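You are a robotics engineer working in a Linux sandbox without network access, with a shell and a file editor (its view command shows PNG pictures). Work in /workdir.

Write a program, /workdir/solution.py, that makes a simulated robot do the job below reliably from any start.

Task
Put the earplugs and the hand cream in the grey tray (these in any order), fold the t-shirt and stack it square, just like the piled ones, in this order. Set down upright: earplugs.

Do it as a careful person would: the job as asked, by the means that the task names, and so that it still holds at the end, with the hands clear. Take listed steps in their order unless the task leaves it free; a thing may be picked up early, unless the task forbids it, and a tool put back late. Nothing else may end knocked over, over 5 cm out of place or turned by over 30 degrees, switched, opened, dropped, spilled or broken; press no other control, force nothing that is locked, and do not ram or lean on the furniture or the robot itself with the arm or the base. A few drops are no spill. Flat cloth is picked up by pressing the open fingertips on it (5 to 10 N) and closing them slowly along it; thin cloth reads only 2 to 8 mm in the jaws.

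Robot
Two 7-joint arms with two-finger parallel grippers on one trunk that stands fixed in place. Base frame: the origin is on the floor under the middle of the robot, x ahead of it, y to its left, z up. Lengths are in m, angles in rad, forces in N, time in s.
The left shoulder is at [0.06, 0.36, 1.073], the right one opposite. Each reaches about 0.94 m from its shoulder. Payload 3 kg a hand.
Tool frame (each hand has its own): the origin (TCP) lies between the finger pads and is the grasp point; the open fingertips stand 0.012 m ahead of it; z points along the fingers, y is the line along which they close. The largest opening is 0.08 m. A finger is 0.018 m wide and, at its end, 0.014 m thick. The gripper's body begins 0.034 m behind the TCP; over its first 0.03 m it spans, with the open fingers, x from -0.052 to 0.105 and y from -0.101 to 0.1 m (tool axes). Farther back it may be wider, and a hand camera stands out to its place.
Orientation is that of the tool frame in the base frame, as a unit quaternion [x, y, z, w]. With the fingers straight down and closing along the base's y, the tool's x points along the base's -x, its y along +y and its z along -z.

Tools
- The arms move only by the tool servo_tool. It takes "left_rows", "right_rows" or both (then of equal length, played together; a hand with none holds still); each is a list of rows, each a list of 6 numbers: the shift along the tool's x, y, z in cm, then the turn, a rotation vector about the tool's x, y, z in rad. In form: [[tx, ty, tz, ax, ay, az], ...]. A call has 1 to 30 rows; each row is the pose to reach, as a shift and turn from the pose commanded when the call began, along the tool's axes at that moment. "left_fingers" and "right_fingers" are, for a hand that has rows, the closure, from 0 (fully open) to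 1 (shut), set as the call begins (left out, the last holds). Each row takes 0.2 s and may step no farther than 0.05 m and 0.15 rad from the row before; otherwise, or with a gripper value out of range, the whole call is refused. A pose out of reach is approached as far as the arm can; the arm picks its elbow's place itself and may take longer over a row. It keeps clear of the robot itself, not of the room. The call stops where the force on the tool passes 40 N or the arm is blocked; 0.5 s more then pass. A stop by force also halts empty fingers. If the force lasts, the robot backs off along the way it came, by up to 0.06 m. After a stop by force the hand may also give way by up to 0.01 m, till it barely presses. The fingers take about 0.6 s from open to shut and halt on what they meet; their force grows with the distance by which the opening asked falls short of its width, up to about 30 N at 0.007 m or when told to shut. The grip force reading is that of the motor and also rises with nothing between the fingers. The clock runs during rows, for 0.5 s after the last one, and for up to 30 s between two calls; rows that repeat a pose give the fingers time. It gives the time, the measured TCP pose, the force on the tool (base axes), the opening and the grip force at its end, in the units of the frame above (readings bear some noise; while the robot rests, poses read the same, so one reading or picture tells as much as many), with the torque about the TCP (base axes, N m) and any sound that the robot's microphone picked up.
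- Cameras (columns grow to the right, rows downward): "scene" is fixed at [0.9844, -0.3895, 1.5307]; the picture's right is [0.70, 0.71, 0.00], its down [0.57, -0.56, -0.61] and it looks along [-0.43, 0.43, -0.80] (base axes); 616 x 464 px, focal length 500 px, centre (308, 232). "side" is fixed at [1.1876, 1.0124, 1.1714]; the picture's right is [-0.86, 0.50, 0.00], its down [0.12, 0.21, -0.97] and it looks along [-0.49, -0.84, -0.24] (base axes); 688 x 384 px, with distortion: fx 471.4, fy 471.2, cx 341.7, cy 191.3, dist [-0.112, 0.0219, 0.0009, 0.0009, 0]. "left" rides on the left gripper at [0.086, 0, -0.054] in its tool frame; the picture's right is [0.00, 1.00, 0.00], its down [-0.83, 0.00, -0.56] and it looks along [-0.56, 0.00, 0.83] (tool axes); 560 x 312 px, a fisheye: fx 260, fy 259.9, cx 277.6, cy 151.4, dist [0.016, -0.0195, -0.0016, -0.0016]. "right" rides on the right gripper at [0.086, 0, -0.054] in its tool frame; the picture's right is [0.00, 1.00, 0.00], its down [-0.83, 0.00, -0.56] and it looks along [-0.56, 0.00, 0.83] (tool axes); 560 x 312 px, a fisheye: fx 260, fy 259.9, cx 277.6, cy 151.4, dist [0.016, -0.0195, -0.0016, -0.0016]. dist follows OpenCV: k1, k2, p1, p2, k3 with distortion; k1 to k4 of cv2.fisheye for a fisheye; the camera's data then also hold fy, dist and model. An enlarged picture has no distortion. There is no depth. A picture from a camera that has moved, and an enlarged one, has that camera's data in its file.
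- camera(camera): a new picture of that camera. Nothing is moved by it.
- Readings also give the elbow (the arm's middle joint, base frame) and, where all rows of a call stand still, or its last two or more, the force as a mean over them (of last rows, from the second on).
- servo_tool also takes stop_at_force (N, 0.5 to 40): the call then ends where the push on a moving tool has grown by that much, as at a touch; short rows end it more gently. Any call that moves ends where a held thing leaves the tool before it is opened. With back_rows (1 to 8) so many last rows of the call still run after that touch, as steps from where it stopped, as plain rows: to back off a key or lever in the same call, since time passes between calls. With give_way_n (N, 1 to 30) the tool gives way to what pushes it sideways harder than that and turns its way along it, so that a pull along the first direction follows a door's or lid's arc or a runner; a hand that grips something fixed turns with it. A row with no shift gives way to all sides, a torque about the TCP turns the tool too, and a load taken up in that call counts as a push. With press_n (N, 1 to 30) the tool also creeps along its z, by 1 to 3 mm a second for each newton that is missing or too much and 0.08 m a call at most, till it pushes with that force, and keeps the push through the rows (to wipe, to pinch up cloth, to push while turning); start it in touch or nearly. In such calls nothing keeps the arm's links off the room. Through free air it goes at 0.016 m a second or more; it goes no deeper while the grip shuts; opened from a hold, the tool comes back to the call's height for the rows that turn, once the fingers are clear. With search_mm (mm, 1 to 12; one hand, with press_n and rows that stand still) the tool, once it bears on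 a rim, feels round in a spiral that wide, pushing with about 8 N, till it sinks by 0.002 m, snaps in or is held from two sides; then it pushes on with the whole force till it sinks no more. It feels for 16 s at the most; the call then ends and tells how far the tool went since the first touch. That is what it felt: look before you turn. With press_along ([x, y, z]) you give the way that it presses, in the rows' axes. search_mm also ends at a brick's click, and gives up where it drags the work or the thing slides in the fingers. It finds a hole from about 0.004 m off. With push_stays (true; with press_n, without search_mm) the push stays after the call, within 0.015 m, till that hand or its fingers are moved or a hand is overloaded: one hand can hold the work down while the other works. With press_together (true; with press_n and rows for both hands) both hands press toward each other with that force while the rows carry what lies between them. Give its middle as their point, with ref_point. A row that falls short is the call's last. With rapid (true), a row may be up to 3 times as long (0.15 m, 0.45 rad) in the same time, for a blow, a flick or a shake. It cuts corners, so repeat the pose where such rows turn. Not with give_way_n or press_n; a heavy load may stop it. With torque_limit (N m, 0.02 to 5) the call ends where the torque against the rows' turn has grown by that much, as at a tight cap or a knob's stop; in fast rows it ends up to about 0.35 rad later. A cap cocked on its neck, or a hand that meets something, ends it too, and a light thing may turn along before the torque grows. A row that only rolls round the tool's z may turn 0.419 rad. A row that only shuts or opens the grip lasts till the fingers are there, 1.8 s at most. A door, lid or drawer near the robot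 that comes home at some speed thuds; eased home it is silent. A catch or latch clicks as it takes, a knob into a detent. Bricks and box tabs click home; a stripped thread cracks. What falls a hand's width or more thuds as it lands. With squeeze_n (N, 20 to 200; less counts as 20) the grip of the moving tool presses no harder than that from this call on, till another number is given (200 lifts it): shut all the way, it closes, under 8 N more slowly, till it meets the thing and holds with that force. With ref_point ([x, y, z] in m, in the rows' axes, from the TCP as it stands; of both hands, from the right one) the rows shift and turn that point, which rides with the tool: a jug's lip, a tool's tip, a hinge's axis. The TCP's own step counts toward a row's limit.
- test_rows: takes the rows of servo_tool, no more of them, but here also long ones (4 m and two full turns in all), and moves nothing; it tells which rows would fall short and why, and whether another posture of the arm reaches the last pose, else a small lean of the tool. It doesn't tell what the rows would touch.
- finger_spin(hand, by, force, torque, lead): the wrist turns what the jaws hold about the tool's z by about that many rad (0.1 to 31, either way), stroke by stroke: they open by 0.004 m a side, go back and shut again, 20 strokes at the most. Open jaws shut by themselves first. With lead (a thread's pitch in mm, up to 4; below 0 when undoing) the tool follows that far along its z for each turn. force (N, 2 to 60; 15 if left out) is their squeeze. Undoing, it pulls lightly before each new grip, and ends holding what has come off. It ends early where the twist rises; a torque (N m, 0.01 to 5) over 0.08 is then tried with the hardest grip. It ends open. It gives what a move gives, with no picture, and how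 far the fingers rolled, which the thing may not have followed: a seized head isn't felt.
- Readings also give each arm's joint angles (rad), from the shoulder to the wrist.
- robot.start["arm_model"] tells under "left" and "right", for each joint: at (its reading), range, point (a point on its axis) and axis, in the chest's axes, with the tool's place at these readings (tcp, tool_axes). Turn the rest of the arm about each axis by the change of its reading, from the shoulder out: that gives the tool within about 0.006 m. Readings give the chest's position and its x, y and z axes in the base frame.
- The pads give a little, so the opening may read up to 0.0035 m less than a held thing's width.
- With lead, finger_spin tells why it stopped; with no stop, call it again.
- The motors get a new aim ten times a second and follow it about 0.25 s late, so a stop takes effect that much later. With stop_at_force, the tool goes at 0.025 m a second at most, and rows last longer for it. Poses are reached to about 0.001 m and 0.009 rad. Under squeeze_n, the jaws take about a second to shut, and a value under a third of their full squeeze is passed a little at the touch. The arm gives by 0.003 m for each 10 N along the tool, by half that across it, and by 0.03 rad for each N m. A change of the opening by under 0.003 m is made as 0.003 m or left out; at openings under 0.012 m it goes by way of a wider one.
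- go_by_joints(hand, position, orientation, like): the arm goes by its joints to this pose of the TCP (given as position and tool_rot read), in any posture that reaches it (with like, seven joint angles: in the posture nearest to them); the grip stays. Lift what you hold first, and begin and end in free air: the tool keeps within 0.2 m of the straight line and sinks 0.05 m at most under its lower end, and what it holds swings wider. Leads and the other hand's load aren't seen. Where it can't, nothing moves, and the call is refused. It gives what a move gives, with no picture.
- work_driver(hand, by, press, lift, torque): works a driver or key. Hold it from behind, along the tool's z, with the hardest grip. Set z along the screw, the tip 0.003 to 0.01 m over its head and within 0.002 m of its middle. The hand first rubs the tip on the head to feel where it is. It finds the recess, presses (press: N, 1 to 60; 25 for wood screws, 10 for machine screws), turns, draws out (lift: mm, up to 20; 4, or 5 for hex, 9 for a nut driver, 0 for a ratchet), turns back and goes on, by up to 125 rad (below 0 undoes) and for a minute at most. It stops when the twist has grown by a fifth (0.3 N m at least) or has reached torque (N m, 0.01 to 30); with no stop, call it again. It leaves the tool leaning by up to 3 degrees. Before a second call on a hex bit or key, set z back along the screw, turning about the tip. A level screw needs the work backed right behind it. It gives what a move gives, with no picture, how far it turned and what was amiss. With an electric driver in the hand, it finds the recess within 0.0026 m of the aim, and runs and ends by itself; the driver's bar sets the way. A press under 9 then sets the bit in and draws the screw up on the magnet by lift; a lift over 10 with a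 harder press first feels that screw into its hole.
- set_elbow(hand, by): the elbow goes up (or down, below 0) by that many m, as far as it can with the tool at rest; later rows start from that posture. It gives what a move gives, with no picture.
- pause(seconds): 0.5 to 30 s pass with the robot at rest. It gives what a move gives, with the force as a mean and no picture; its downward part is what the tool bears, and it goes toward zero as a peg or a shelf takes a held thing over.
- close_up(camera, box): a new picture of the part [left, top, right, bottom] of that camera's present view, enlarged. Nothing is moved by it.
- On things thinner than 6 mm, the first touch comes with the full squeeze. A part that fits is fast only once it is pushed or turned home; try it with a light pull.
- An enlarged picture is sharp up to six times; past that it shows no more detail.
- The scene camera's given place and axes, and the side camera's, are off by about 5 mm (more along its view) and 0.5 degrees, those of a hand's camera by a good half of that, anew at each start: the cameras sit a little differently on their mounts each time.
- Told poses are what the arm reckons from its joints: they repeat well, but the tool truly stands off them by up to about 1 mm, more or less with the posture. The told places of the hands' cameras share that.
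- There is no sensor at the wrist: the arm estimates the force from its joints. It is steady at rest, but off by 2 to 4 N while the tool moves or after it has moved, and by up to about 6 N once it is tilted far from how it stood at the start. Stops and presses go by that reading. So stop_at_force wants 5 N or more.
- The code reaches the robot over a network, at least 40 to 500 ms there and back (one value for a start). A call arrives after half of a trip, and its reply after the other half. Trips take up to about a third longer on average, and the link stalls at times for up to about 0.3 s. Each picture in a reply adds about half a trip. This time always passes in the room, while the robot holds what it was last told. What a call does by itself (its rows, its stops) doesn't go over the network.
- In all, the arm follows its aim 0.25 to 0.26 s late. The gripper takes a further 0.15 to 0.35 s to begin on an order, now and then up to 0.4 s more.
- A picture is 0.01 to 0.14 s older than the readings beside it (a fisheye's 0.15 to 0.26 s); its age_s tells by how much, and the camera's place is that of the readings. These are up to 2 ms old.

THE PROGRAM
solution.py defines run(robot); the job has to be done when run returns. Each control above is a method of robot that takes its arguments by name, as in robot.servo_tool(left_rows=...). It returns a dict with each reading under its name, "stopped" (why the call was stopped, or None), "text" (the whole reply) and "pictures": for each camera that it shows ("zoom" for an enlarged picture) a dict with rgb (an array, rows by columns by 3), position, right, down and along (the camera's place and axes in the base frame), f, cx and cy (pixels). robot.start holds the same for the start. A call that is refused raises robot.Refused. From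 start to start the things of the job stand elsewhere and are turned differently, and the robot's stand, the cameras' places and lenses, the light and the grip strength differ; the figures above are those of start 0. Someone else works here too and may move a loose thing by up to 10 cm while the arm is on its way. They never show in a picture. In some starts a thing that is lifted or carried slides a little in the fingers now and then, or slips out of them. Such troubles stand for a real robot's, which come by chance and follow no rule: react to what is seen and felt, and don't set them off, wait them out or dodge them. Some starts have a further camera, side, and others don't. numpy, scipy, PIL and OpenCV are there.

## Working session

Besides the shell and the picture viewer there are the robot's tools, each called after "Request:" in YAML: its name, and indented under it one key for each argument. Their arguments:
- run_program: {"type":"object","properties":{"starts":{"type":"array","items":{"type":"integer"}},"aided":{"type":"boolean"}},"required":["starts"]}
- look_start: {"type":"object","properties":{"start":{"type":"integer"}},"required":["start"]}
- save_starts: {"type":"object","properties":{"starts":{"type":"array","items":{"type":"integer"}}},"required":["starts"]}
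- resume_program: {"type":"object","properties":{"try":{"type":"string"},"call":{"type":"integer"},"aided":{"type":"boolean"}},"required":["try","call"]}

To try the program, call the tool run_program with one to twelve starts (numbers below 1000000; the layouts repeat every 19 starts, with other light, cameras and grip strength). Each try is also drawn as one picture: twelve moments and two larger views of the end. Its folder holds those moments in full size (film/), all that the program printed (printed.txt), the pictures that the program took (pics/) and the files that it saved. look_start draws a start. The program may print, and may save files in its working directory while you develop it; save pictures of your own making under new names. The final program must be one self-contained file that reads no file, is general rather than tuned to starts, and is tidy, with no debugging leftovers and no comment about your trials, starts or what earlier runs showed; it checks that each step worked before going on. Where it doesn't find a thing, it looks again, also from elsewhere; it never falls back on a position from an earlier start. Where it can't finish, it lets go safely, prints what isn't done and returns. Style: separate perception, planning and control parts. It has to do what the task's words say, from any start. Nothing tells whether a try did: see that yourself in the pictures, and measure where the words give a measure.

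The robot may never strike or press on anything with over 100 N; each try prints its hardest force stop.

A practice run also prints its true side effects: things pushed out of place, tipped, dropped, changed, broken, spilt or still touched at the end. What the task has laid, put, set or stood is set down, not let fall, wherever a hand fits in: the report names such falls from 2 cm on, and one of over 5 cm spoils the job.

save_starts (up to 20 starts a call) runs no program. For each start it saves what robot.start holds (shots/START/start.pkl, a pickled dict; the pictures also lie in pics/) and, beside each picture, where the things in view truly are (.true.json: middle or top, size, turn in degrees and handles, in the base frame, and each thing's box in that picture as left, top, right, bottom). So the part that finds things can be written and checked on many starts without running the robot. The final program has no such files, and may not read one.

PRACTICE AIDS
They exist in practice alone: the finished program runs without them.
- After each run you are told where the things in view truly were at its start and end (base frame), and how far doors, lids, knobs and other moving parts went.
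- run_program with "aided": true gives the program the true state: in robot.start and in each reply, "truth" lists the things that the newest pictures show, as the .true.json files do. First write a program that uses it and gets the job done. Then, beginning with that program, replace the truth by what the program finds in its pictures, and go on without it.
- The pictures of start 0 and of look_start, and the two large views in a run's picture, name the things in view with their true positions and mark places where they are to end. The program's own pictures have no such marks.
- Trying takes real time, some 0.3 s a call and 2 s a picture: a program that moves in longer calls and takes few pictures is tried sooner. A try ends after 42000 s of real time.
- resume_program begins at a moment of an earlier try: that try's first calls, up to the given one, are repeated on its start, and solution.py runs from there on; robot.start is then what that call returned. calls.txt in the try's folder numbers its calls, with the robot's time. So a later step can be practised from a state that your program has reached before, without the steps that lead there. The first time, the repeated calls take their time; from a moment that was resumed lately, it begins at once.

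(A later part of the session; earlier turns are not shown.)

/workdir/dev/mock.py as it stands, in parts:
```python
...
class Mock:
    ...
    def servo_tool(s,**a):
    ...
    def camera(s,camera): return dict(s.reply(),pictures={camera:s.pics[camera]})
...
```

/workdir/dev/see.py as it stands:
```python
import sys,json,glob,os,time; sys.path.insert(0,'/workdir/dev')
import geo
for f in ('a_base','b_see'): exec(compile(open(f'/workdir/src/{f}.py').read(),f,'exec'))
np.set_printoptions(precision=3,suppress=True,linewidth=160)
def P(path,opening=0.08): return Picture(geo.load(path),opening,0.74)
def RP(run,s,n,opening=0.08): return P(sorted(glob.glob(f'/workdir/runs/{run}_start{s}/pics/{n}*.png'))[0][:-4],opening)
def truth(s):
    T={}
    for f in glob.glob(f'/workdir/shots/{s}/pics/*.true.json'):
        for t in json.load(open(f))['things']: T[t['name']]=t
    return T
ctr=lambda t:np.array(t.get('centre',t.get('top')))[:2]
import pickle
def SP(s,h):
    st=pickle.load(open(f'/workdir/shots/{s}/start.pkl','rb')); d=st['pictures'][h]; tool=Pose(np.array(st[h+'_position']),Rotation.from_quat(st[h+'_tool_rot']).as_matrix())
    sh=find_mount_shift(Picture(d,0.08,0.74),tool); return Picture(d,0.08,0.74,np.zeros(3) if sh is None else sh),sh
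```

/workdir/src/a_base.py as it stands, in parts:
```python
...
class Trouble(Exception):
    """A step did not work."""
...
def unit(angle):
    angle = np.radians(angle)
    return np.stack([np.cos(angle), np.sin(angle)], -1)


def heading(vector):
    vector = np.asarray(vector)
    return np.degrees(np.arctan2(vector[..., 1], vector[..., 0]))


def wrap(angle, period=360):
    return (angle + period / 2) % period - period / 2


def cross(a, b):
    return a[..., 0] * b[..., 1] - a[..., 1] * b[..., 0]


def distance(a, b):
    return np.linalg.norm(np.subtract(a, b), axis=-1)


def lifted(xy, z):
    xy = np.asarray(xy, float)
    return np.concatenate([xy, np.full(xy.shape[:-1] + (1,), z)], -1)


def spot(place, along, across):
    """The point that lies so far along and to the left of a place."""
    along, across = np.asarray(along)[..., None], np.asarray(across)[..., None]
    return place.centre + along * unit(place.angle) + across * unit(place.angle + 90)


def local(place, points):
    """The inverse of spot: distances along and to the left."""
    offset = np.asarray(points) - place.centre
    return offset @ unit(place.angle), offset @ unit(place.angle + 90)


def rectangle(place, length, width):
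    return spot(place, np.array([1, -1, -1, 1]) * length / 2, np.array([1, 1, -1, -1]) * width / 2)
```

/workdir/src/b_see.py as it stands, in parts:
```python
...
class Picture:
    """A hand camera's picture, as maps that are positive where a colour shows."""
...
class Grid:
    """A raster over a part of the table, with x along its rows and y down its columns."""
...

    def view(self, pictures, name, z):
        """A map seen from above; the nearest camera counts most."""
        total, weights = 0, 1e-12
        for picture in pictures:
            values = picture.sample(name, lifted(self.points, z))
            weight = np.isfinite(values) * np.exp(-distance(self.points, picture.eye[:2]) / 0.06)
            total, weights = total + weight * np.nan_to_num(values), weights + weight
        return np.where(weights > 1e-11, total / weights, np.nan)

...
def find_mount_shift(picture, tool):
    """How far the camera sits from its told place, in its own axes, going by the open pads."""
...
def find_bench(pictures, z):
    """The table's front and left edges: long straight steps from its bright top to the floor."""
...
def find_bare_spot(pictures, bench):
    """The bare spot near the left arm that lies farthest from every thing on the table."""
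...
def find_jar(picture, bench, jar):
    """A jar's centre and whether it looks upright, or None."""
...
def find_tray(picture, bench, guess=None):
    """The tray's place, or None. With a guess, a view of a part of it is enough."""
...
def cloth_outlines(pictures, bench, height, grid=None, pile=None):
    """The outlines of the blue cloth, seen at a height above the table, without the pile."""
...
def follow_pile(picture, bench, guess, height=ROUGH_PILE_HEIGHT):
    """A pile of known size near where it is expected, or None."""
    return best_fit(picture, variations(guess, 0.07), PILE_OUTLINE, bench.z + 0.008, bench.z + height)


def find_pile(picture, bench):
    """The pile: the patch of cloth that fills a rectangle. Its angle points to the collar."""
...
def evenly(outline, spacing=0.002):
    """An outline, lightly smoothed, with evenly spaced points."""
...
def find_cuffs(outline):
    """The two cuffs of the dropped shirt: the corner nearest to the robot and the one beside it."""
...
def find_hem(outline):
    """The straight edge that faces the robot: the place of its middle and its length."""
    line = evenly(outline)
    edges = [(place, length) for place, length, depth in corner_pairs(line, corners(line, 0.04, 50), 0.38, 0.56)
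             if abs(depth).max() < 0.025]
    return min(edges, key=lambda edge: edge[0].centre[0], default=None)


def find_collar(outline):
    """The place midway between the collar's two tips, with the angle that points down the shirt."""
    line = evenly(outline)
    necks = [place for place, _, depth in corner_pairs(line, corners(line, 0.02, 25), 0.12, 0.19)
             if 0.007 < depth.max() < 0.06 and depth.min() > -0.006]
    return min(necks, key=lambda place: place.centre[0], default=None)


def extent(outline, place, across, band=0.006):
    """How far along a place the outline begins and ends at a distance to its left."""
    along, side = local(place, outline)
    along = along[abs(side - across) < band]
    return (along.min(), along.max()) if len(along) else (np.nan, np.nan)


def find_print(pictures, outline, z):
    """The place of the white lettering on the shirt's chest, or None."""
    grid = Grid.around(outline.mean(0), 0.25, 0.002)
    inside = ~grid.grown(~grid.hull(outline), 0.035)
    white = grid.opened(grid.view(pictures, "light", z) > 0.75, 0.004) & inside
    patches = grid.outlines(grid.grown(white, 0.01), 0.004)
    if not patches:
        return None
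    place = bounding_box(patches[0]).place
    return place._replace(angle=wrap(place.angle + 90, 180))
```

```bash
cd /workdir/src; cat > c_plan.py <<'E'
# ------------------------------------------------------------------------------------ planning

EASY_STRETCH, FULL_STRETCH = 0.69, 0.705
PILE_GYRATION = (0.125, 0.145, 0.165)


def pose(xy, z, yaw=0, tilt=0, toward=None):
    """A hand pointing down, turned by yaw, its fingers leaning by tilt toward a heading."""
    lean = np.append(unit((yaw if toward is None else toward) - 90), 0) * np.radians(tilt)
    turn = Rotation.from_rotvec(lean) * Rotation.from_euler("z", yaw, degrees=True)
    return Pose(lifted(xy, z), turn.as_matrix() @ np.diag([-1.0, 1, -1]))


def shifted(start, by):
    return Pose(start.point + by, start.axes)


def raised(start, by):
    return shifted(start, (0, 0, by))


def stretch(hand, target):
    """The distance from the shoulder to the wrist's centre at a pose."""
    flange = target.point - 0.2104 * target.axes[:, 2] - SHOULDER[hand]
    axial = flange @ target.axes[:, 2]
    return np.hypot(axial, np.linalg.norm(flange - axial * target.axes[:, 2]) - 0.088)


def reaching(hand, xy, z, yaw=None, tilt=0, limit=EASY_STRETCH):
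    """A pose that leans away from the shoulder by tilt, or as much more as it takes to get there."""
    outward = heading(xy - SHOULDER[hand][:2])
    poses = [pose(xy, z, outward if yaw is None else yaw, lean, outward) for lean in range(tilt, 90, 2)]
    stretches = np.array([stretch(hand, target) for target in poses])
    return poses[np.argmax(stretches <= max(limit, stretches.min() + 0.002))]


def abreast(x, y, z, half_span, tilt=0, yaws=(-90, 90)):
    """Both hands side by side, as when they hold up a cloth."""
    return {hand: reaching(hand, np.array([x, y + side * half_span]), z, yaw, tilt)
            for hand, side, yaw in zip(HANDS, (1, -1), yaws)}


def in_line(middle, angle, z, half_span, tilt=0):
    """Both hands on a line; the angle points from the right hand to the left one."""
    return {"left": reaching("left", middle + half_span * unit(angle), z, angle - 180, tilt, 0.70),
            "right": reaching("right", middle - half_span * unit(angle), z, angle + 25, tilt, 0.70)}


def fingertips_at(target, gap):
    """The pose that has the lower edge of its fingertips a gap above the target's point."""
    lean = np.arccos(np.clip(-target.axes[2, 2], -1, 1))
    height = FINGERTIP * np.cos(lean) + 0.009 * np.sin(lean)
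    return shifted(target, np.append(-FINGERTIP * target.axes[:2, 2], gap + height))


def plan_tracks(starts, legs, step):
    """The poses of each hand, row by row. A leg is a Swing or just the poses to go to."""
    paces = {"even": lambda s: s, "soft": lambda s: (1 - np.cos(np.pi * s)) / 2,
             "start": lambda s: 1 - np.cos(np.pi * s / 2), "stop": lambda s: np.sin(np.pi * s / 2)}
    legs = [leg if isinstance(leg, Swing) else Swing(None, "even", leg) for leg in legs]
    tracks = {hand: [starts[hand]] for hand in HANDS if any(hand in leg.poses for leg in legs)}
    for rows, pace, poses in legs:
        ways = {}
        for hand, track in tracks.items():
            start, end = track[-1], poses.get(hand, track[-1])
            ways[hand] = start, end.point - start.point, Rotation.from_matrix(start.axes.T @ end.axes).as_rotvec()
        rows = rows or max(int(max(np.linalg.norm(shift) / step, np.linalg.norm(turn) / 0.14)) + 1
                           for _, shift, turn in ways.values())
        for hand, (start, shift, turn) in ways.items():
            tracks[hand] += [Pose(start.point + s * shift, start.axes @ Rotation.from_rotvec(s * turn).as_matrix())
                             for s in paces[pace](np.arange(1, rows + 1) / rows)]
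    return tracks


def tray_slot(jar, tray):
    return spot(tray, jar.slot, 0), tray.angle + jar.turn


def plan_jar_grasp(jar, centre, tray, obstacles, bench):
    """The yaw and tilt that keep the open fingers clear and reach both the jar and its slot."""
    slot, slot_yaw = tray_slot(jar, tray)
    best, best_cost = None, np.inf
    for yaw in range(-135, 76, 15):
        for tilt in range(0, 31, 5):
            grasp, drop = (pose(*way, tilt) for way in ((centre, bench.z + jar.grip, yaw), (slot, bench.z + jar.grip, slot_yaw)))
            if max(stretch("left", grasp), stretch("left", drop)) <= FULL_STRETCH:
                fingers = centre + np.outer([-0.05, 0.05], unit(yaw + 90))
                room = distance(obstacles[:, None], fingers).min(initial=0.035)
                cost = tilt / 1500 + abs(yaw - slot_yaw) / 30000 - room
                if cost < best_cost:
                    best, best_cost = (yaw, tilt), cost
                break
    return best


def lies_in_tray(jar, centre, tray):
    along, across = local(tray, centre)
    return abs(along) < TRAY_LENGTH / 2 - jar.radius + 0.005 and abs(across) < TRAY_WIDTH / 2 - jar.radius + 0.005


def tray_hold(tray, bench):
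    """The pose that takes the tray by the near end of its left wall."""
    return pose(spot(tray, 0.022 - TRAY_LENGTH / 2, (TRAY_WIDTH - TRAY_WALL) / 2), bench.z + 0.021, tray.angle)


def plan_drag(pile, goal, bench, left_limit):
    """Where to press on the pile and the curve to drag that point along, as places of the finger.

    The pile turns about the finger as a trailer does. Curves are tried for several spreads of its
    friction, and the shortest one that ends at the goal's angle for all of them is taken.
    """
    start = pile.place
    pins = np.array([(0, 0)] + [(0.11 * size * a, 0.08 * size * b) for size in (0.3, 0.6, 1)
                                for a in (-1, 0, 1) for b in (-1, 0, 1) if a or b])
    bends = Grid((-0.36, 0.37), (-0.36, 0.37), 0.04).points.reshape(-1, 2)
    pins, bends = np.repeat(pins, len(bends), 0), np.tile(bends, (len(pins), 1))
    first, last = spot(start, *pins.T), spot(goal, *pins.T)
    s = np.linspace(0, 1, 25)[:, None, None]
    curves = first + s * (last - first) + 2 * s * (1 - s) * bends
    arm, bearing = np.linalg.norm(pins, axis=1), heading(pins)
    angles = [np.full((len(PILE_GYRATION), len(pins)), float(start.angle))]
    for step in np.diff(curves, axis=0):
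        lever = arm[:, None] * unit(angles[-1] + bearing)
        angles.append(angles[-1] + np.degrees(cross(lever, step) / (np.square(PILE_GYRATION)[:, None] + arm ** 2)))
    miss = np.mean(wrap(angles[-1] - goal.angle) ** 2, 0)
    angles = np.array(angles)[:, 1]
    centres = curves - arm[:, None] * unit(angles + bearing)
    sweep = centres[..., 1] + abs(unit(angles)[..., ::-1]) @ [pile.length / 2, pile.width / 2]
    excess = [distance(curves, SHOULDER["right"][:2]) - 0.785,
              bench.front + 0.03 - curves[..., 0],
              min(bench.front + 0.07, start.centre[0]) - centres[..., 0],
              min(start.centre[1], goal.centre[1]) - 0.1 - centres[..., 1],
              sweep - np.maximum(left_limit, np.maximum(sweep[0], sweep[-1]))]
    length = distance(curves[1:], curves[:-1]).sum(0)
    best = np.argmin(miss / 36 + length / 0.12 + arm / 0.2 + 400 * np.clip(excess, 0, None).max(1).sum(0))
    count = int(length[best] / 0.02) + 3
    way = np.r_[0, np.cumsum(distance(curves[1:, best], curves[:-1, best]))] + 1e-6 * np.arange(len(s))
    x, y, angle = (np.interp(np.linspace(0, way[-1], count), way, values)
                   for values in (*curves[:, best].T, angles[:, best]))
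    return [Place(np.array(point), turn - angle.mean()) for *point, turn in zip(x, y, angle)]


E
cat > d_ctl.py <<'E'
# ------------------------------------------------------------------------------------- control

class Arms:
    """Moves the two hands and keeps the latest readings."""

    def __init__(self, robot):
        self.robot, self.reading = robot, robot.start

    def pose(self, hand):
        return Pose(np.array(self.reading[hand + "_position"], float),
                    Rotation.from_quat(self.reading[hand + "_tool_rot"]).as_matrix())

    def opening(self, hand):
        return self.reading[hand + "_opening"]

    def push(self, hand):
        return self.reading[hand + "_ft_force"][2]

    def _servo(self, rows, openings, options):
        call = {hand + "_rows": hand_rows for hand, hand_rows in rows.items()}
        call.update({hand + "_fingers": float(np.clip(1 - opening / FULL_OPENING, 0, 1))
                     for hand, opening in (openings or {}).items() if hand in rows})
        try:
            self.reading = self.robot.servo_tool(**call, **options)
        except self.robot.Refused as refusal:
            raise Trouble(f"a move was refused: {refusal}") from refusal
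        return self.reading["stopped"]

    def move(self, *legs, openings=None, step=0.048, **options):
        """Follow the legs. Tells whether a touch that was felt for ended the move."""
        tracks = plan_tracks({hand: self.pose(hand) for hand in HANDS}, legs, step)
        for first in range(0, len(next(iter(tracks.values()))) - 1, 30):
            rows = {}
            for hand, track in tracks.items():
                base = track[first]
                rows[hand] = [[*(100 * (point - base.point) @ base.axes).tolist(),
                               *Rotation.from_matrix(base.axes.T @ axes).as_rotvec().tolist()]
                              for point, axes in track[first + 1:first + 31]]
            rapid = any(distance(a.point, b.point) > 0.0495 or Rotation.from_matrix(a.axes.T @ b.axes).magnitude() > 0.148
                        for track in tracks.values() for a, b in zip(track[first:first + 30], track[first + 1:]))
            stopped = self._servo(rows, openings, dict(options, rapid=True) if rapid else options)
            if stopped and "stop_at_force" in options:
                return True
            if stopped:
                raise Trouble(f"a move was stopped: {stopped}")
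        for hand, track in tracks.items():
            if distance(self.pose(hand).point, track[-1].point) > 0.03:
                raise Trouble(f"the {hand} hand did not get where it should")
        return False

    def stay(self, hands, rows=1, openings=None, **options):
        self._servo({hand: [[0.0] * 6] * rows for hand in hands}, openings, options)

    def set_fingers(self, hands, opening, **options):
        self.stay(hands, openings={hand: opening for hand in hands}, **options)

    def rise(self, hands, by):
        self.move({hand: raised(self.pose(hand), by) for hand in hands})

    def release(self, hands, opening, away=(0, 0, 0.08)):
        self.set_fingers(hands, opening)
        self.move({hand: shifted(self.pose(hand), away) for hand in hands})

    def touch_down(self, hands, force):
        """Creep down until each hand presses on what lies under it."""
        for _ in range(6):
            self.stay(hands, 3, press_n=force)
            if min(self.push(hand) for hand in hands) > force / 2:
                return
        raise Trouble("nothing was felt under the fingers")

    def pinch(self, targets, opening=0.04, thickness=0.004, force=7):
        """Press the open fingertips on cloth at the targets and close them along it."""
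        contacts = {hand: fingertips_at(target, thickness) for hand, target in targets.items()}
        self.move(*({hand: raised(contact, gap) for hand, contact in contacts.items()} for gap in (0.05, 0.016, 0.005, 0)),
                  openings={hand: opening for hand in targets})
        self.touch_down(list(targets), force)
        self.set_fingers(list(targets), 0, press_n=force, squeeze_n=200)

    def drag(self, hand, places, top):
        """Press on a thing whose top is about that high and slide it. Tells the height felt."""
        start = pose(places[0].centre, top + FINGERTIP, places[0].angle)
        self.move(*({hand: raised(start, gap)} for gap in (0.07, 0.025, 0.01)), openings={hand: 0.02})
        self.touch_down([hand], 6)
        z = self.pose(hand).point[2]
        self.move(*({hand: pose(place.centre, z, place.angle)} for place in places[1:]), press_n=10)
        self.rise([hand], 0.08)
        return z - FINGERTIP


E
cat > e_job.py <<'E'
# ------------------------------------------------------------------------------------- the job

HOLDS_CLOTH = 0.0015
SHOULDER_HALF_SPAN = 0.18
HEM_SETBACK = 0.05


class Job:
    """The steps of the job; each looks before it acts and checks what came of it."""

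    def __init__(self, robot):
        self.robot, self.arms = robot, Arms(robot)
        self.bench = Bench(ROUGH_BENCH_HEIGHT, None, None)
        self.mount_shift = {hand: np.zeros(3) for hand in HANDS}
        self.pile = self.pile_home = self.tray = self.tray_home = None
        self.pile_height = ROUGH_PILE_HEIGHT
        self.shirt_y = None

    # Looking

    def picture(self, hand):
        data = self.robot.camera(camera=hand)["pictures"][hand]
        return Picture(data, self.arms.opening(hand), self.bench.z, self.mount_shift[hand])

    def look_from(self, height, **spots):
        """Take the named hands, open, above these spots and get a picture from each."""
        self.arms.move({hand: reaching(hand, np.asarray(xy), self.bench.z + height, 0) for hand, xy in spots.items()},
                       openings={hand: FULL_OPENING for hand in spots})
        return [self.picture(hand) for hand in spots]

    def search(self, name, hand, around, find, height=0.42):
        """Look for a thing from above a spot and, if it does not show, from elsewhere."""
        for shift in ((0, 0), (0.05, -0.1), (-0.03, 0.1)):
            found = find(*self.look_from(height, **{hand: np.add(around, shift)}))
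            if found:
                return found
        raise Trouble(f"the {name} was not found")

    def see_tray(self):
        around = (0.58, 0.2) if self.tray is None else (0.58, self.tray.centre[1] - 0.03)
        self.tray = self.search("tray", "left", around, lambda picture: (
            self.tray and find_tray(picture, self.bench, self.tray) or find_tray(picture, self.bench)), 0.36)
        return self.tray

    def see_pile(self, expected):
        around = np.clip(expected.centre[0] - 0.14, 0.5, 0.64), max(expected.centre[1], -0.68)
        self.pile = self.search("pile", "right", around, lambda picture: follow_pile(
            picture, self.bench, self.pile._replace(place=expected), self.pile_height))
        return self.pile.place

    def see_shirt(self, y, height=0.36):
        """The shirt's outline, seen by both hands, and the two pictures."""
        pictures = self.look_from(height, left=(0.56, y + 0.17), right=(0.56, y - 0.17))
        outlines = cloth_outlines(pictures, self.bench, 0.004, pile=self.pile)
        if not outlines:
            raise Trouble("the shirt was not found")
        return outlines[0], pictures

    def survey(self):
        """Calibrate the hand cameras and measure the table and the pile."""
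        for x, height in ((0.6, 0.40), (0.56, 0.43), (0.62, 0.36)):
            pictures = self.look_from(height, left=(x, 0.25), right=(x, -0.55))
            shifts = [find_mount_shift(picture, self.arms.pose(hand)) for hand, picture in zip(HANDS, pictures)]
            if all(shift is not None for shift in shifts):
                break
        self.mount_shift.update({hand: shift for hand, shift in zip(HANDS, shifts) if shift is not None})
        self.bench = self.search("table", "left", (0.53, 0.25), lambda picture: find_bench([picture], self.bench.z))
        bare = find_bare_spot([self.picture("left")], self.bench)
        self.arms.move({"left": pose(bare, self.bench.z + 0.1)}, openings={"left": 0.02})
        if not self.arms.move({"left": pose(bare, self.bench.z + 0.025)}, stop_at_force=6):
            self.arms.touch_down(["left"], 5)
        self.bench = self.bench._replace(z=self.arms.pose("left").point[2] - FINGERTIP)
        self.arms.rise(["left"], 0.12)
        self.pile = self.search("pile", "right", (0.62, -0.58), lambda picture: find_pile(picture, self.bench), 0.46)
        self.pile_home = self.pile.place

    # Jars and tray

    def see_jars(self):
        """Each jar's centre and whether it is upright, and the picture that shows them."""
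        def find(picture):
            jars = {jar: find_jar(picture, self.bench, jar) for jar in JARS}
            tray = find_tray(picture, self.bench)
            return (jars, tray, picture) if tray and all(jars.values()) else None

        jars, self.tray, picture = self.search("tray or a jar", "left", (0.56, 0.17), find, 0.38)
        return jars, picture

    def fill_tray(self):
        for _ in range(8):
            jars, picture = self.see_jars()
            self.tray_home = self.tray_home or self.tray
            waiting = [jar for jar in JARS if not lies_in_tray(jar, jars[jar][0], self.tray)]
            if not waiting:
                if not all(upright for _, upright in jars.values()):
                    raise Trouble("a jar does not stand upright")
                return
            jar = waiting[0]
            others = [jars[other][0] + other.radius * unit(np.arange(0, 360, 30)) for other in JARS if other != jar]
            cloth = cloth_outlines([picture], self.bench, 0.01)
            obstacles = np.vstack([*others, *cloth, evenly(np.repeat(rectangle(self.tray, TRAY_LENGTH, TRAY_WIDTH), 5, 0))])
            try:
                self.set_in_tray(jar, self.pick_jar(jar, jars[jar][0], obstacles), np.vstack(others))
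            except Trouble as trouble:
                print(f"Trying the {jar.name} again: {trouble}")
                self.let_go()
        raise Trouble("the jars did not get into the tray")

    def pick_jar(self, jar, centre, obstacles):
        """Take a jar, checking on the way that it is still there. Tells the grasp's tilt."""
        arms, z = self.arms, self.bench.z + jar.grip
        plan = plan_jar_grasp(jar, centre, self.tray, obstacles, self.bench)
        if plan is None:
            raise Trouble("it is out of reach")
        for gap in (0.12, 0.055):
            arms.move({"left": pose(centre, z + gap, *plan)}, openings={"left": FULL_OPENING})
            seen = find_jar(self.picture("left"), self.bench, jar)
            if not seen or distance(seen[0], centre) > 0.012:
                raise Trouble("it is no longer where it was")
            centre = seen[0]
        arms.move({"left": pose(centre, z + 0.035, *plan)})
        if arms.move({"left": pose(centre, z, *plan)}, step=0.01, stop_at_force=8) and arms.pose("left").point[2] > z + 0.008:
            raise Trouble("the fingers met something")
        arms.set_fingers(["left"], 0, squeeze_n=25)
        if abs(arms.opening("left") - 2 * jar.radius) > 0.008:
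            raise Trouble("the grasp missed")
        return plan[1]

    def set_in_tray(self, jar, tilt, others):
        """Carry the jar low to its slot, look at the tray once more and set the jar down."""
        arms, z = self.arms, self.bench.z + jar.grip
        start, (slot, yaw) = arms.pose("left"), tray_slot(jar, self.tray)
        in_the_way = distance(np.linspace(start.point[:2], slot, 20)[:, None], others).min() < 0.06
        lift = 0.06 if in_the_way and jar.height < max(other.height for other in JARS) else 0.042
        arms.move({"left": raised(start, lift)}, {"left": pose(slot, z + lift, yaw, tilt)}, step=0.035)
        tray = find_tray(self.picture("left"), self.bench, self.tray)
        if tray is None or distance(tray.centre, self.tray.centre) > 0.012:
            arms.rise(["left"], 0.2)
            tray = find_tray(self.picture("left"), self.bench) or self.tray
        slot, yaw = tray_slot(jar, tray)
        arms.move({"left": pose(slot, z + lift, yaw, tilt)}, {"left": pose(slot, z + 0.033, yaw, tilt)})
        self.set_down(z)
        arms.release(["left"], arms.opening("left") + 0.012, (0, 0, 0.1))

    def set_down(self, z):
        """Lower the left hand toward a height until what it holds stands on something."""
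        for force in (5, 9):
            here = self.arms.pose("left")
            self.arms.move({"left": raised(here, z - here.point[2])}, step=0.005, stop_at_force=force)
            if self.arms.pose("left").point[2] < z + 0.009:
                return

    def slide_tray(self, goal):
        arms = self.arms
        for attempt in range(4):
            tray = self.see_tray()
            if distance(tray.centre, goal.centre) < 0.015 and abs(tray.angle - goal.angle) < 10:
                return
            if attempt == 3:
                break
            hold = tray_hold(tray, self.bench)
            arms.move({"left": raised(hold, 0.09)}, {"left": raised(hold, 0.025)}, openings={"left": 0.03})
            arms.move({"left": hold}, step=0.01, stop_at_force=8)
            if arms.pose("left").point[2] < hold.point[2] + 0.006:
                arms.set_fingers(["left"], 0, squeeze_n=20)
                target = tray_hold(goal, self.bench)
                arms.move({"left": raised(target, arms.pose("left").point[2] - target.point[2])}, step=0.02)
                self.tray = goal
            arms.release(["left"], 0.025, (0, 0, 0.1))
        raise Trouble("the tray could not be slid")

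    def clear_tray_away(self):
        self.slide_tray(Place(np.array([np.clip(self.tray.centre[0], 0.66, 0.76), min(self.bench.left - 0.06, 0.47)]), 0))

    # Pile

    def slide_pile(self, goal, within, degrees, left_limit=np.inf):
        place = self.see_pile(self.pile.place)
        for _ in range(5):
            if distance(place.centre, goal.centre) < within and abs(wrap(place.angle - goal.angle)) < degrees:
                return
            aim = goal._replace(angle=place.angle + wrap(goal.angle - place.angle))
            if abs(aim.angle - place.angle) < degrees * 0.7:
                aim = goal._replace(angle=place.angle)
            self.pile_height = self.arms.drag("right", plan_drag(self.pile, aim, self.bench, left_limit),
                                              self.bench.z + self.pile_height) - self.bench.z
            place = self.see_pile(aim)
        raise Trouble("the pile could not be slid")

    # Shirt

    def check_hold(self, hands=HANDS, least=HOLDS_CLOTH):
        for hand in hands:
            if self.arms.opening(hand) < least:
                raise Trouble(f"the {hand} hand does not hold the cloth")

    def pinch(self, targets, deeper, least=HOLDS_CLOTH, **options):
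        """Pinch the cloth; a hand that gets none tries again farther in from the edge."""
        for _ in range(3):
            self.arms.pinch(targets, **options)
            targets = {hand: shifted(target, np.append(0.01 * deeper[hand], 0))
                       for hand, target in targets.items() if self.arms.opening(hand) < least}
            if not targets:
                return
            self.arms.release(list(targets), 0.04, (0, 0, 0.04))
        raise Trouble("the cloth could not be pinched")

    def lane(self):
        """The middle of the free stretch of table between the pile and the tray."""
        pile_edge = rectangle(*self.pile)[:, 1].max()
        return np.clip((pile_edge + self.tray.centre[1] - TRAY_WIDTH / 2) / 2, -0.01, 0.03)

    def see_cuffs(self):
        def find_roughly(picture):
            outlines = cloth_outlines([picture], self.bench, 0.006, pile=self.pile)
            return outlines and find_cuffs(outlines[0])

        def find_closely(picture):
            outlines = cloth_outlines([picture], self.bench, 0.006, Grid.around(middle, 0.2, 0.001), self.pile)
            return outlines and find_cuffs(outlines[0])

        rough = self.search("shirt's cuffs", "right", (0.56, self.pile.place.centre[1] + 0.42), find_roughly, 0.3)
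        middle = (rough[0].point + rough[1].point) / 2
        return self.search("shirt's cuffs", "right", middle - [0.04, 0], find_closely, 0.2)

    def spread(self):
        """Lift the shirt by its cuffs and lay it down with its hem toward the robot."""
        arms, z, front, y = self.arms, self.bench.z, self.bench.front, self.lane()
        left, right = self.see_cuffs()
        way = min(left, right, key=lambda corner: corner.point[0]).inward
        at_left, at_right = spot(Place(left.point, way), 0.039, 0.014), spot(Place(right.point, way), 0.012, 0.012)
        arms.move({"left": pose(at_left + [-0.07, 0.33], z + 0.21, way - 47, 12)}, openings={"left": 0.04})
        self.pinch({"right": pose(at_right, z, way - 27)}, {"right": unit(way + 45)}, thickness=0.008)
        arms.move({"right": pose(at_right + [0.008, -0.052], z + 0.11, way - 27, 30, 80)})
        self.pinch({"left": pose(at_left, z, way - 47, 12)}, {"left": unit(way)})
        arms.move({"left": pose((0.62, at_left[1] + 0.13), z + 0.26, -35, 30), "right": pose((0.66, at_right[1] - 0.07), z + 0.26, 10, 30)},
                  {"left": pose((0.62, y + 0.18), z + 0.51, -25, 45), "right": pose((0.62, y - 0.34), z + 0.51, 0, 45)},
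                  {"left": pose((0.56, y + 0.35), z + 0.66, -15, 55), "right": pose((0.56, y - 0.35), z + 0.66, -5, 55)})
        self.check_hold()
        path = ((3, front - 0.05, 0.59, 0.35, 45), (5, front - 0.05, 0.36, 0.35, 30), (8, 0.84, 0.24, 0.35, 30),
                (3, 0.89, 0.33, 0.35, 40), (6, 0.87, 0.07, 0.30, 22))
        arms.move(*(Swing(rows, "even", abreast(x, y, z + height, half_span, tilt, (None, None)))
                    for rows, x, height, half_span, tilt in path))
        self.check_hold()
        arms.release(HANDS, 0.06)

    def take_edge(self, place, points):
        """Pinch two points of an edge that faces the robot and lift the shirt clear of the table."""
        self.pinch({hand: pose(point, self.bench.z, place.angle + yaw) for hand, point, yaw in zip(HANDS, points, (-90, 90))},
                   {hand: unit(place.angle) for hand in HANDS})
        return distance(*(self.arms.pose(hand).point for hand in HANDS)) / 2 + 0.003

    def swing(self, y, half_span, *path):
        """Carry the cloth between both hands through (rows, pace, x, height, tilt)."""
        self.arms.move(*(Swing(rows, pace, abreast(x, y, self.bench.z + height, half_span, tilt))
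                         for rows, pace, x, height, tilt in path))
        self.check_hold()

    def turn_over(self, hem, length):
        """Lift the shirt by its hem and lay it down, other side up, with its collar toward the robot."""
        y, clear = self.lane(), self.bench.front - 0.06
        half_span = self.take_edge(hem, spot(hem, 0.03, np.array([1, -1]) * (length / 2 - 0.015)))
        self.swing(y, half_span, (7, "start", 0.62, 0.36, 10), (7, "stop", 0.58, 0.72, 40))
        self.swing(y, half_span, (3, "soft", clear, 0.68, 35), (6, "soft", clear, 0.31, 10), (10, "soft", 0.86, 0.45, 40),
                   (2, "even", 0.86, 0.45, 40), (10, "soft", 0.86, 0.06, 15))
        self.arms.release(HANDS, 0.05)

    def fold_in_half(self, collar, outline):
        """Lift the shirt by its shoulders, lay its lower half down and the upper half back over it."""
        y, clear, hem_goal = self.shirt_y, self.bench.front - 0.06, self.bench.front + HEM_SETBACK + 0.003
        sides = np.array([1, -1]) * SHOULDER_HALF_SPAN
        inset = 0.034 + np.nanmedian([extent(outline, collar, side)[0] for side in sides])
        half_span = self.take_edge(collar, spot(collar, inset, sides))
        drag_height = 0.455
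        for attempt in range(3):
            self.swing(y, half_span, (7, "start", 0.62, 0.36, 10), (7, "stop", 0.58, 0.70, 40))
            self.swing(y, half_span, (3, "soft", clear, 0.66, 35), (5, "soft", clear, 0.34, 10), (9, "soft", 0.87, drag_height, 40),
                       (4, "soft", 0.895, 0.28, 35), (7, "soft", 0.70, 0.16, 0))
            hem = find_laid_hem([self.picture(hand) for hand in HANDS], self.bench, y)
            note("hem", hem, "inset", inset)
            if -0.025 < hem - hem_goal < 0.02 or attempt == 2:
                break
            drag_height += (hem_goal - hem) / 1.8
        x = hem - HEM_SETBACK + inset - 0.017
        self.swing(y, half_span, (5, "soft", x, 0.05, 0), (2, "even", x, 0.028, 0))
        self.arms.release(HANDS, 0.045)
        return Place(np.array([hem - HEM_SETBACK, y]), 0)

    def fold_onto_pile(self, collar, length):
        """Lift the halved shirt along its left crease and lay it on the pile with both sides under."""
        arms, z, pile = self.arms, self.bench.z, self.pile
        far, near = spot(collar, np.array([length - 0.025, 0.072]), pile.width / 2)
        lean = next((tilt for tilt in range(12, 40, 2)
                     if stretch("left", pose(far, z + 0.016, -180, tilt, 0)) < FULL_STRETCH), 40)
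        arms.move(Swing(8, "start", {"left": pose((0.68, 0.25), z + 0.26, -100, 5, -20), "right": pose((0.55, -0.15), z + 0.36, 10, 5, 30)}),
                  Swing(7, "stop", {"left": pose(far, z + 0.12, -180, lean, 0), "right": pose(near - [0.03, 0.13], z + 0.16, 25, 15)}),
                  openings={hand: 0.05 for hand in HANDS})
        self.pinch({"left": pose(far, z, -180, lean, 0), "right": pose(near, z, 25, 15)},
                   {"left": -unit(collar.angle), "right": unit(collar.angle)}, least=0.0036, opening=0.05, thickness=0.008, force=9)
        span = arms.pose("left").point - arms.pose("right").point
        half_span, angle = np.linalg.norm(span) / 2 + 0.004, pile.place.angle + 180
        arms.move(Swing(5, "soft", in_line((far + near) / 2 - [0, 0.02], heading(span), z + 0.12, half_span, 12)),
                  Swing(8, "start", in_line(np.array([0.70, 0.06]), 30, z + 0.36, half_span, 20)),
                  Swing(9, "stop", in_line(np.array([0.62, -0.12]), 85, z + 0.64, half_span, 35)))
        self.check_hold()
        middle = 0.009 - length / 2 + distance(spot(collar, length, pile.width / 2), (far + near) / 2)

        def over_pile(inward, height, tilt):
            return in_line(spot(pile.place, middle, inward - pile.width / 2), angle, z + self.pile_height + height, half_span, tilt)

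        arms.move(Swing(9, "soft", over_pile(0.02, 0.56, 30)), Swing(4, "even", over_pile(0.02, 0.56, 30)))
        arms.move(Swing(12, "soft", over_pile(0.27, 0.26, 20)))
        arms.move(Swing(12, "soft", over_pile(0.018, 0.04, 0)))
        self.check_hold()
        arms.release(HANDS, 0.04, np.append(0.02 * unit(angle + 30), 0.08))
        self.pile_height += 0.022
        arms.move(Swing(9, "soft", {"left": pose((0.5, 0.2), z + 0.36), "right": pose((0.52, pile.place.centre[1]), z + 0.41)}),
                  openings={hand: FULL_OPENING for hand in HANDS})

    def smooth(self):
        """Stroke the far corner of the fold outward, where the cloth tends to curl."""
        place, z = self.pile.place, self.bench.z + self.pile_height + FINGERTIP
        start, end = (pose(spot(place, *at), z, place.angle + 180) for at in ((-0.085, 0.07), (-0.19, 0.08)))
        self.arms.move({"right": raised(start, 0.09)}, {"right": start}, openings={"right": 0.056})
        self.arms.move({"right": end}, step=0.015)
        self.arms.rise(["right"], 0.09)

    def halve_shirt(self):
        """Get the shirt folded in half. Tells the collar's place and the folded length."""
        self.shirt_y = 0.045
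        self.spread()
        outline, _ = self.see_shirt(self.lane())
        hem = find_hem(outline)
        note("hem edge", hem)
        if not hem:
            raise Trouble("the hem was not found")
        self.turn_over(*hem)
        outline, _ = self.see_shirt(self.lane())
        collar = find_collar(outline)
        note("collar", collar)
        if not collar:
            raise Trouble("the collar was not found")
        expected = self.fold_in_half(collar, outline)
        return self.see_half(expected)

    def see_half(self, expected):
        outline, pictures = self.see_shirt(self.shirt_y)
        collar = find_collar(outline)
        note("half", expected, collar, find_print(pictures, outline, self.bench.z + 0.01))
        if not collar or distance(collar.centre, expected.centre) > 0.03:
            collar = expected
        ends = [extent(outline, collar, across)[1] for across in (0.13, -0.13)]
        collar = collar._replace(angle=collar.angle - np.degrees((ends[0] - ends[1]) / 0.26) / 2)
        note("ends", ends)
        self.shirt_edge = outline[:, 1].min()
        return collar, extent(outline, collar, self.pile.width / 2)[1]

    def stack_shirt(self):
        self.clear_tray_away()
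        collar, length = self.halve_shirt()
        self.slide_pile(Place(np.array([self.bench.front + 0.095, -0.43]), -68), 0.015, 7, self.shirt_edge)
        self.fold_onto_pile(collar, length)
        self.smooth()

    def put_back(self):
        self.slide_pile(self.pile_home, 0.028, 14)
        self.slide_tray(self.tray_home)

    def let_go(self):
        """Put down what the hands hold and take them clear."""
        arms = self.arms
        if 0.02 < arms.opening("left") < 0.06 and arms.reading["left_grip_force"] > 5:
            self.set_down(self.bench.z + 0.022)
        arms.set_fingers(HANDS, FULL_OPENING)
        arms.rise([hand for hand in HANDS if arms.pose(hand).point[2] < self.bench.z + 0.15] or ["left"], 0.1)


def note(*values):
    print(*values)


def run(robot):
    job = Job(robot)
    job.survey()
    job.fill_tray()
    job.stack_shirt()
    job.put_back()
E
python3 - <<'E'
s=open('/workdir/src/b_see.py').read()
s=s.replace('''def find_print(''','''def find_laid_hem(pictures, bench, y):
    """How far ahead the hem lies while the hands hold the rest of the shirt above it."""
    grid = Grid((bench.front - 0.04, 0.7), (y - 0.2, y + 0.2), 0.002)
    blue = grid.view(pictures, "blue", bench.z + 0.004)
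    ends = [np.flatnonzero((row[:-1] <= 0) & (row[1:] > 0)) for row in blue]
    ends = [grid.x[0, found[-1]] for found in ends if len(found)]
    hem = np.median(ends) if len(ends) > 20 else bench.front
    return hem if hem > bench.front + 0.004 else bench.front - 0.02


def find_print(''')
open('/workdir/src/b_see.py','w').write(s)
E
cd /workdir; cat > /tmp/t5.py <<'E'
exec(open('/workdir/dev/see.py').read()); exec(open('/workdir/src/c_plan.py').read())
b=Bench(0.74,0.54,0.49)
for s,n in((0,115),(1,84),(6,85)): print(find_laid_hem([RP('023',s,f'{n+1:03d}',0),RP('023',s,f'{n:03d}',0)],b,0.04))
G=Place(np.array([0.635,-0.43]),-68); ims=[]
for h in (((0.745,-0.65),5),((0.833,-0.584),-3),((0.805,-0.71),15),((0.782,-0.58),-14)):
  H=Place(np.array(h[0]),h[1])
  for a,g,lim in((H,G,-0.25),(G,H,9)):
    t0=time.time(); pl=plan_drag(Box(a,0.33,0.27),g,b,lim); P_=np.array([p.centre for p in pl]); pin=np.array(local(a,P_[0])); im=np.full((330,330,3),255,np.uint8)
    px=lambda p:np.round(np.stack([(-0.1-p[...,1]),(1.2-p[...,0])],-1)/0.0028).astype(np.int32)
    cv2.line(im,px(np.array([0.54,0])),px(np.array([0.54,-1.1])),(0,0,0))
    for p in pl[::3]+pl[-1:]:
        th=a.angle+p.angle-pl[0].angle; c=p.centre-pin[0]*unit(th)-pin[1]*unit(th+90); cv2.polylines(im,[px(rectangle(Place(c,th),0.33,0.27))],True,(200,200,200))
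    for q,col in((a,(255,0,0)),(g,(0,160,0))): cv2.polylines(im,[px(rectangle(q,0.33,0.27))],True,col)
    cv2.polylines(im,[px(P_)],False,(0,0,255),2); ims.append(im); print(pin,round(th-g.angle,1),len(pl),round(time.time()-t0,2))
cv2.imwrite('v/m.png',np.vstack([np.hstack(ims[0::2]),np.hstack(ims[1::2])]))
E
python3 /tmp/t5.py
```

```text
0.52
0.52
0.548
[-0.11  0.  ] 14.1 23 0.06
[-0.   -0.08] -7.7 26 0.05
[-0.066 -0.048] 8.3 27 0.05
[-0.066 -0.048] -15.0 28 0.06
[-0.11  0.  ] 8.1 30 0.05
[-0.066 -0.048] -8.0 28 0.05
[-0.066 -0.048] 8.1 22 0.05
[-0.   -0.08] -4.3 17 0.05
```

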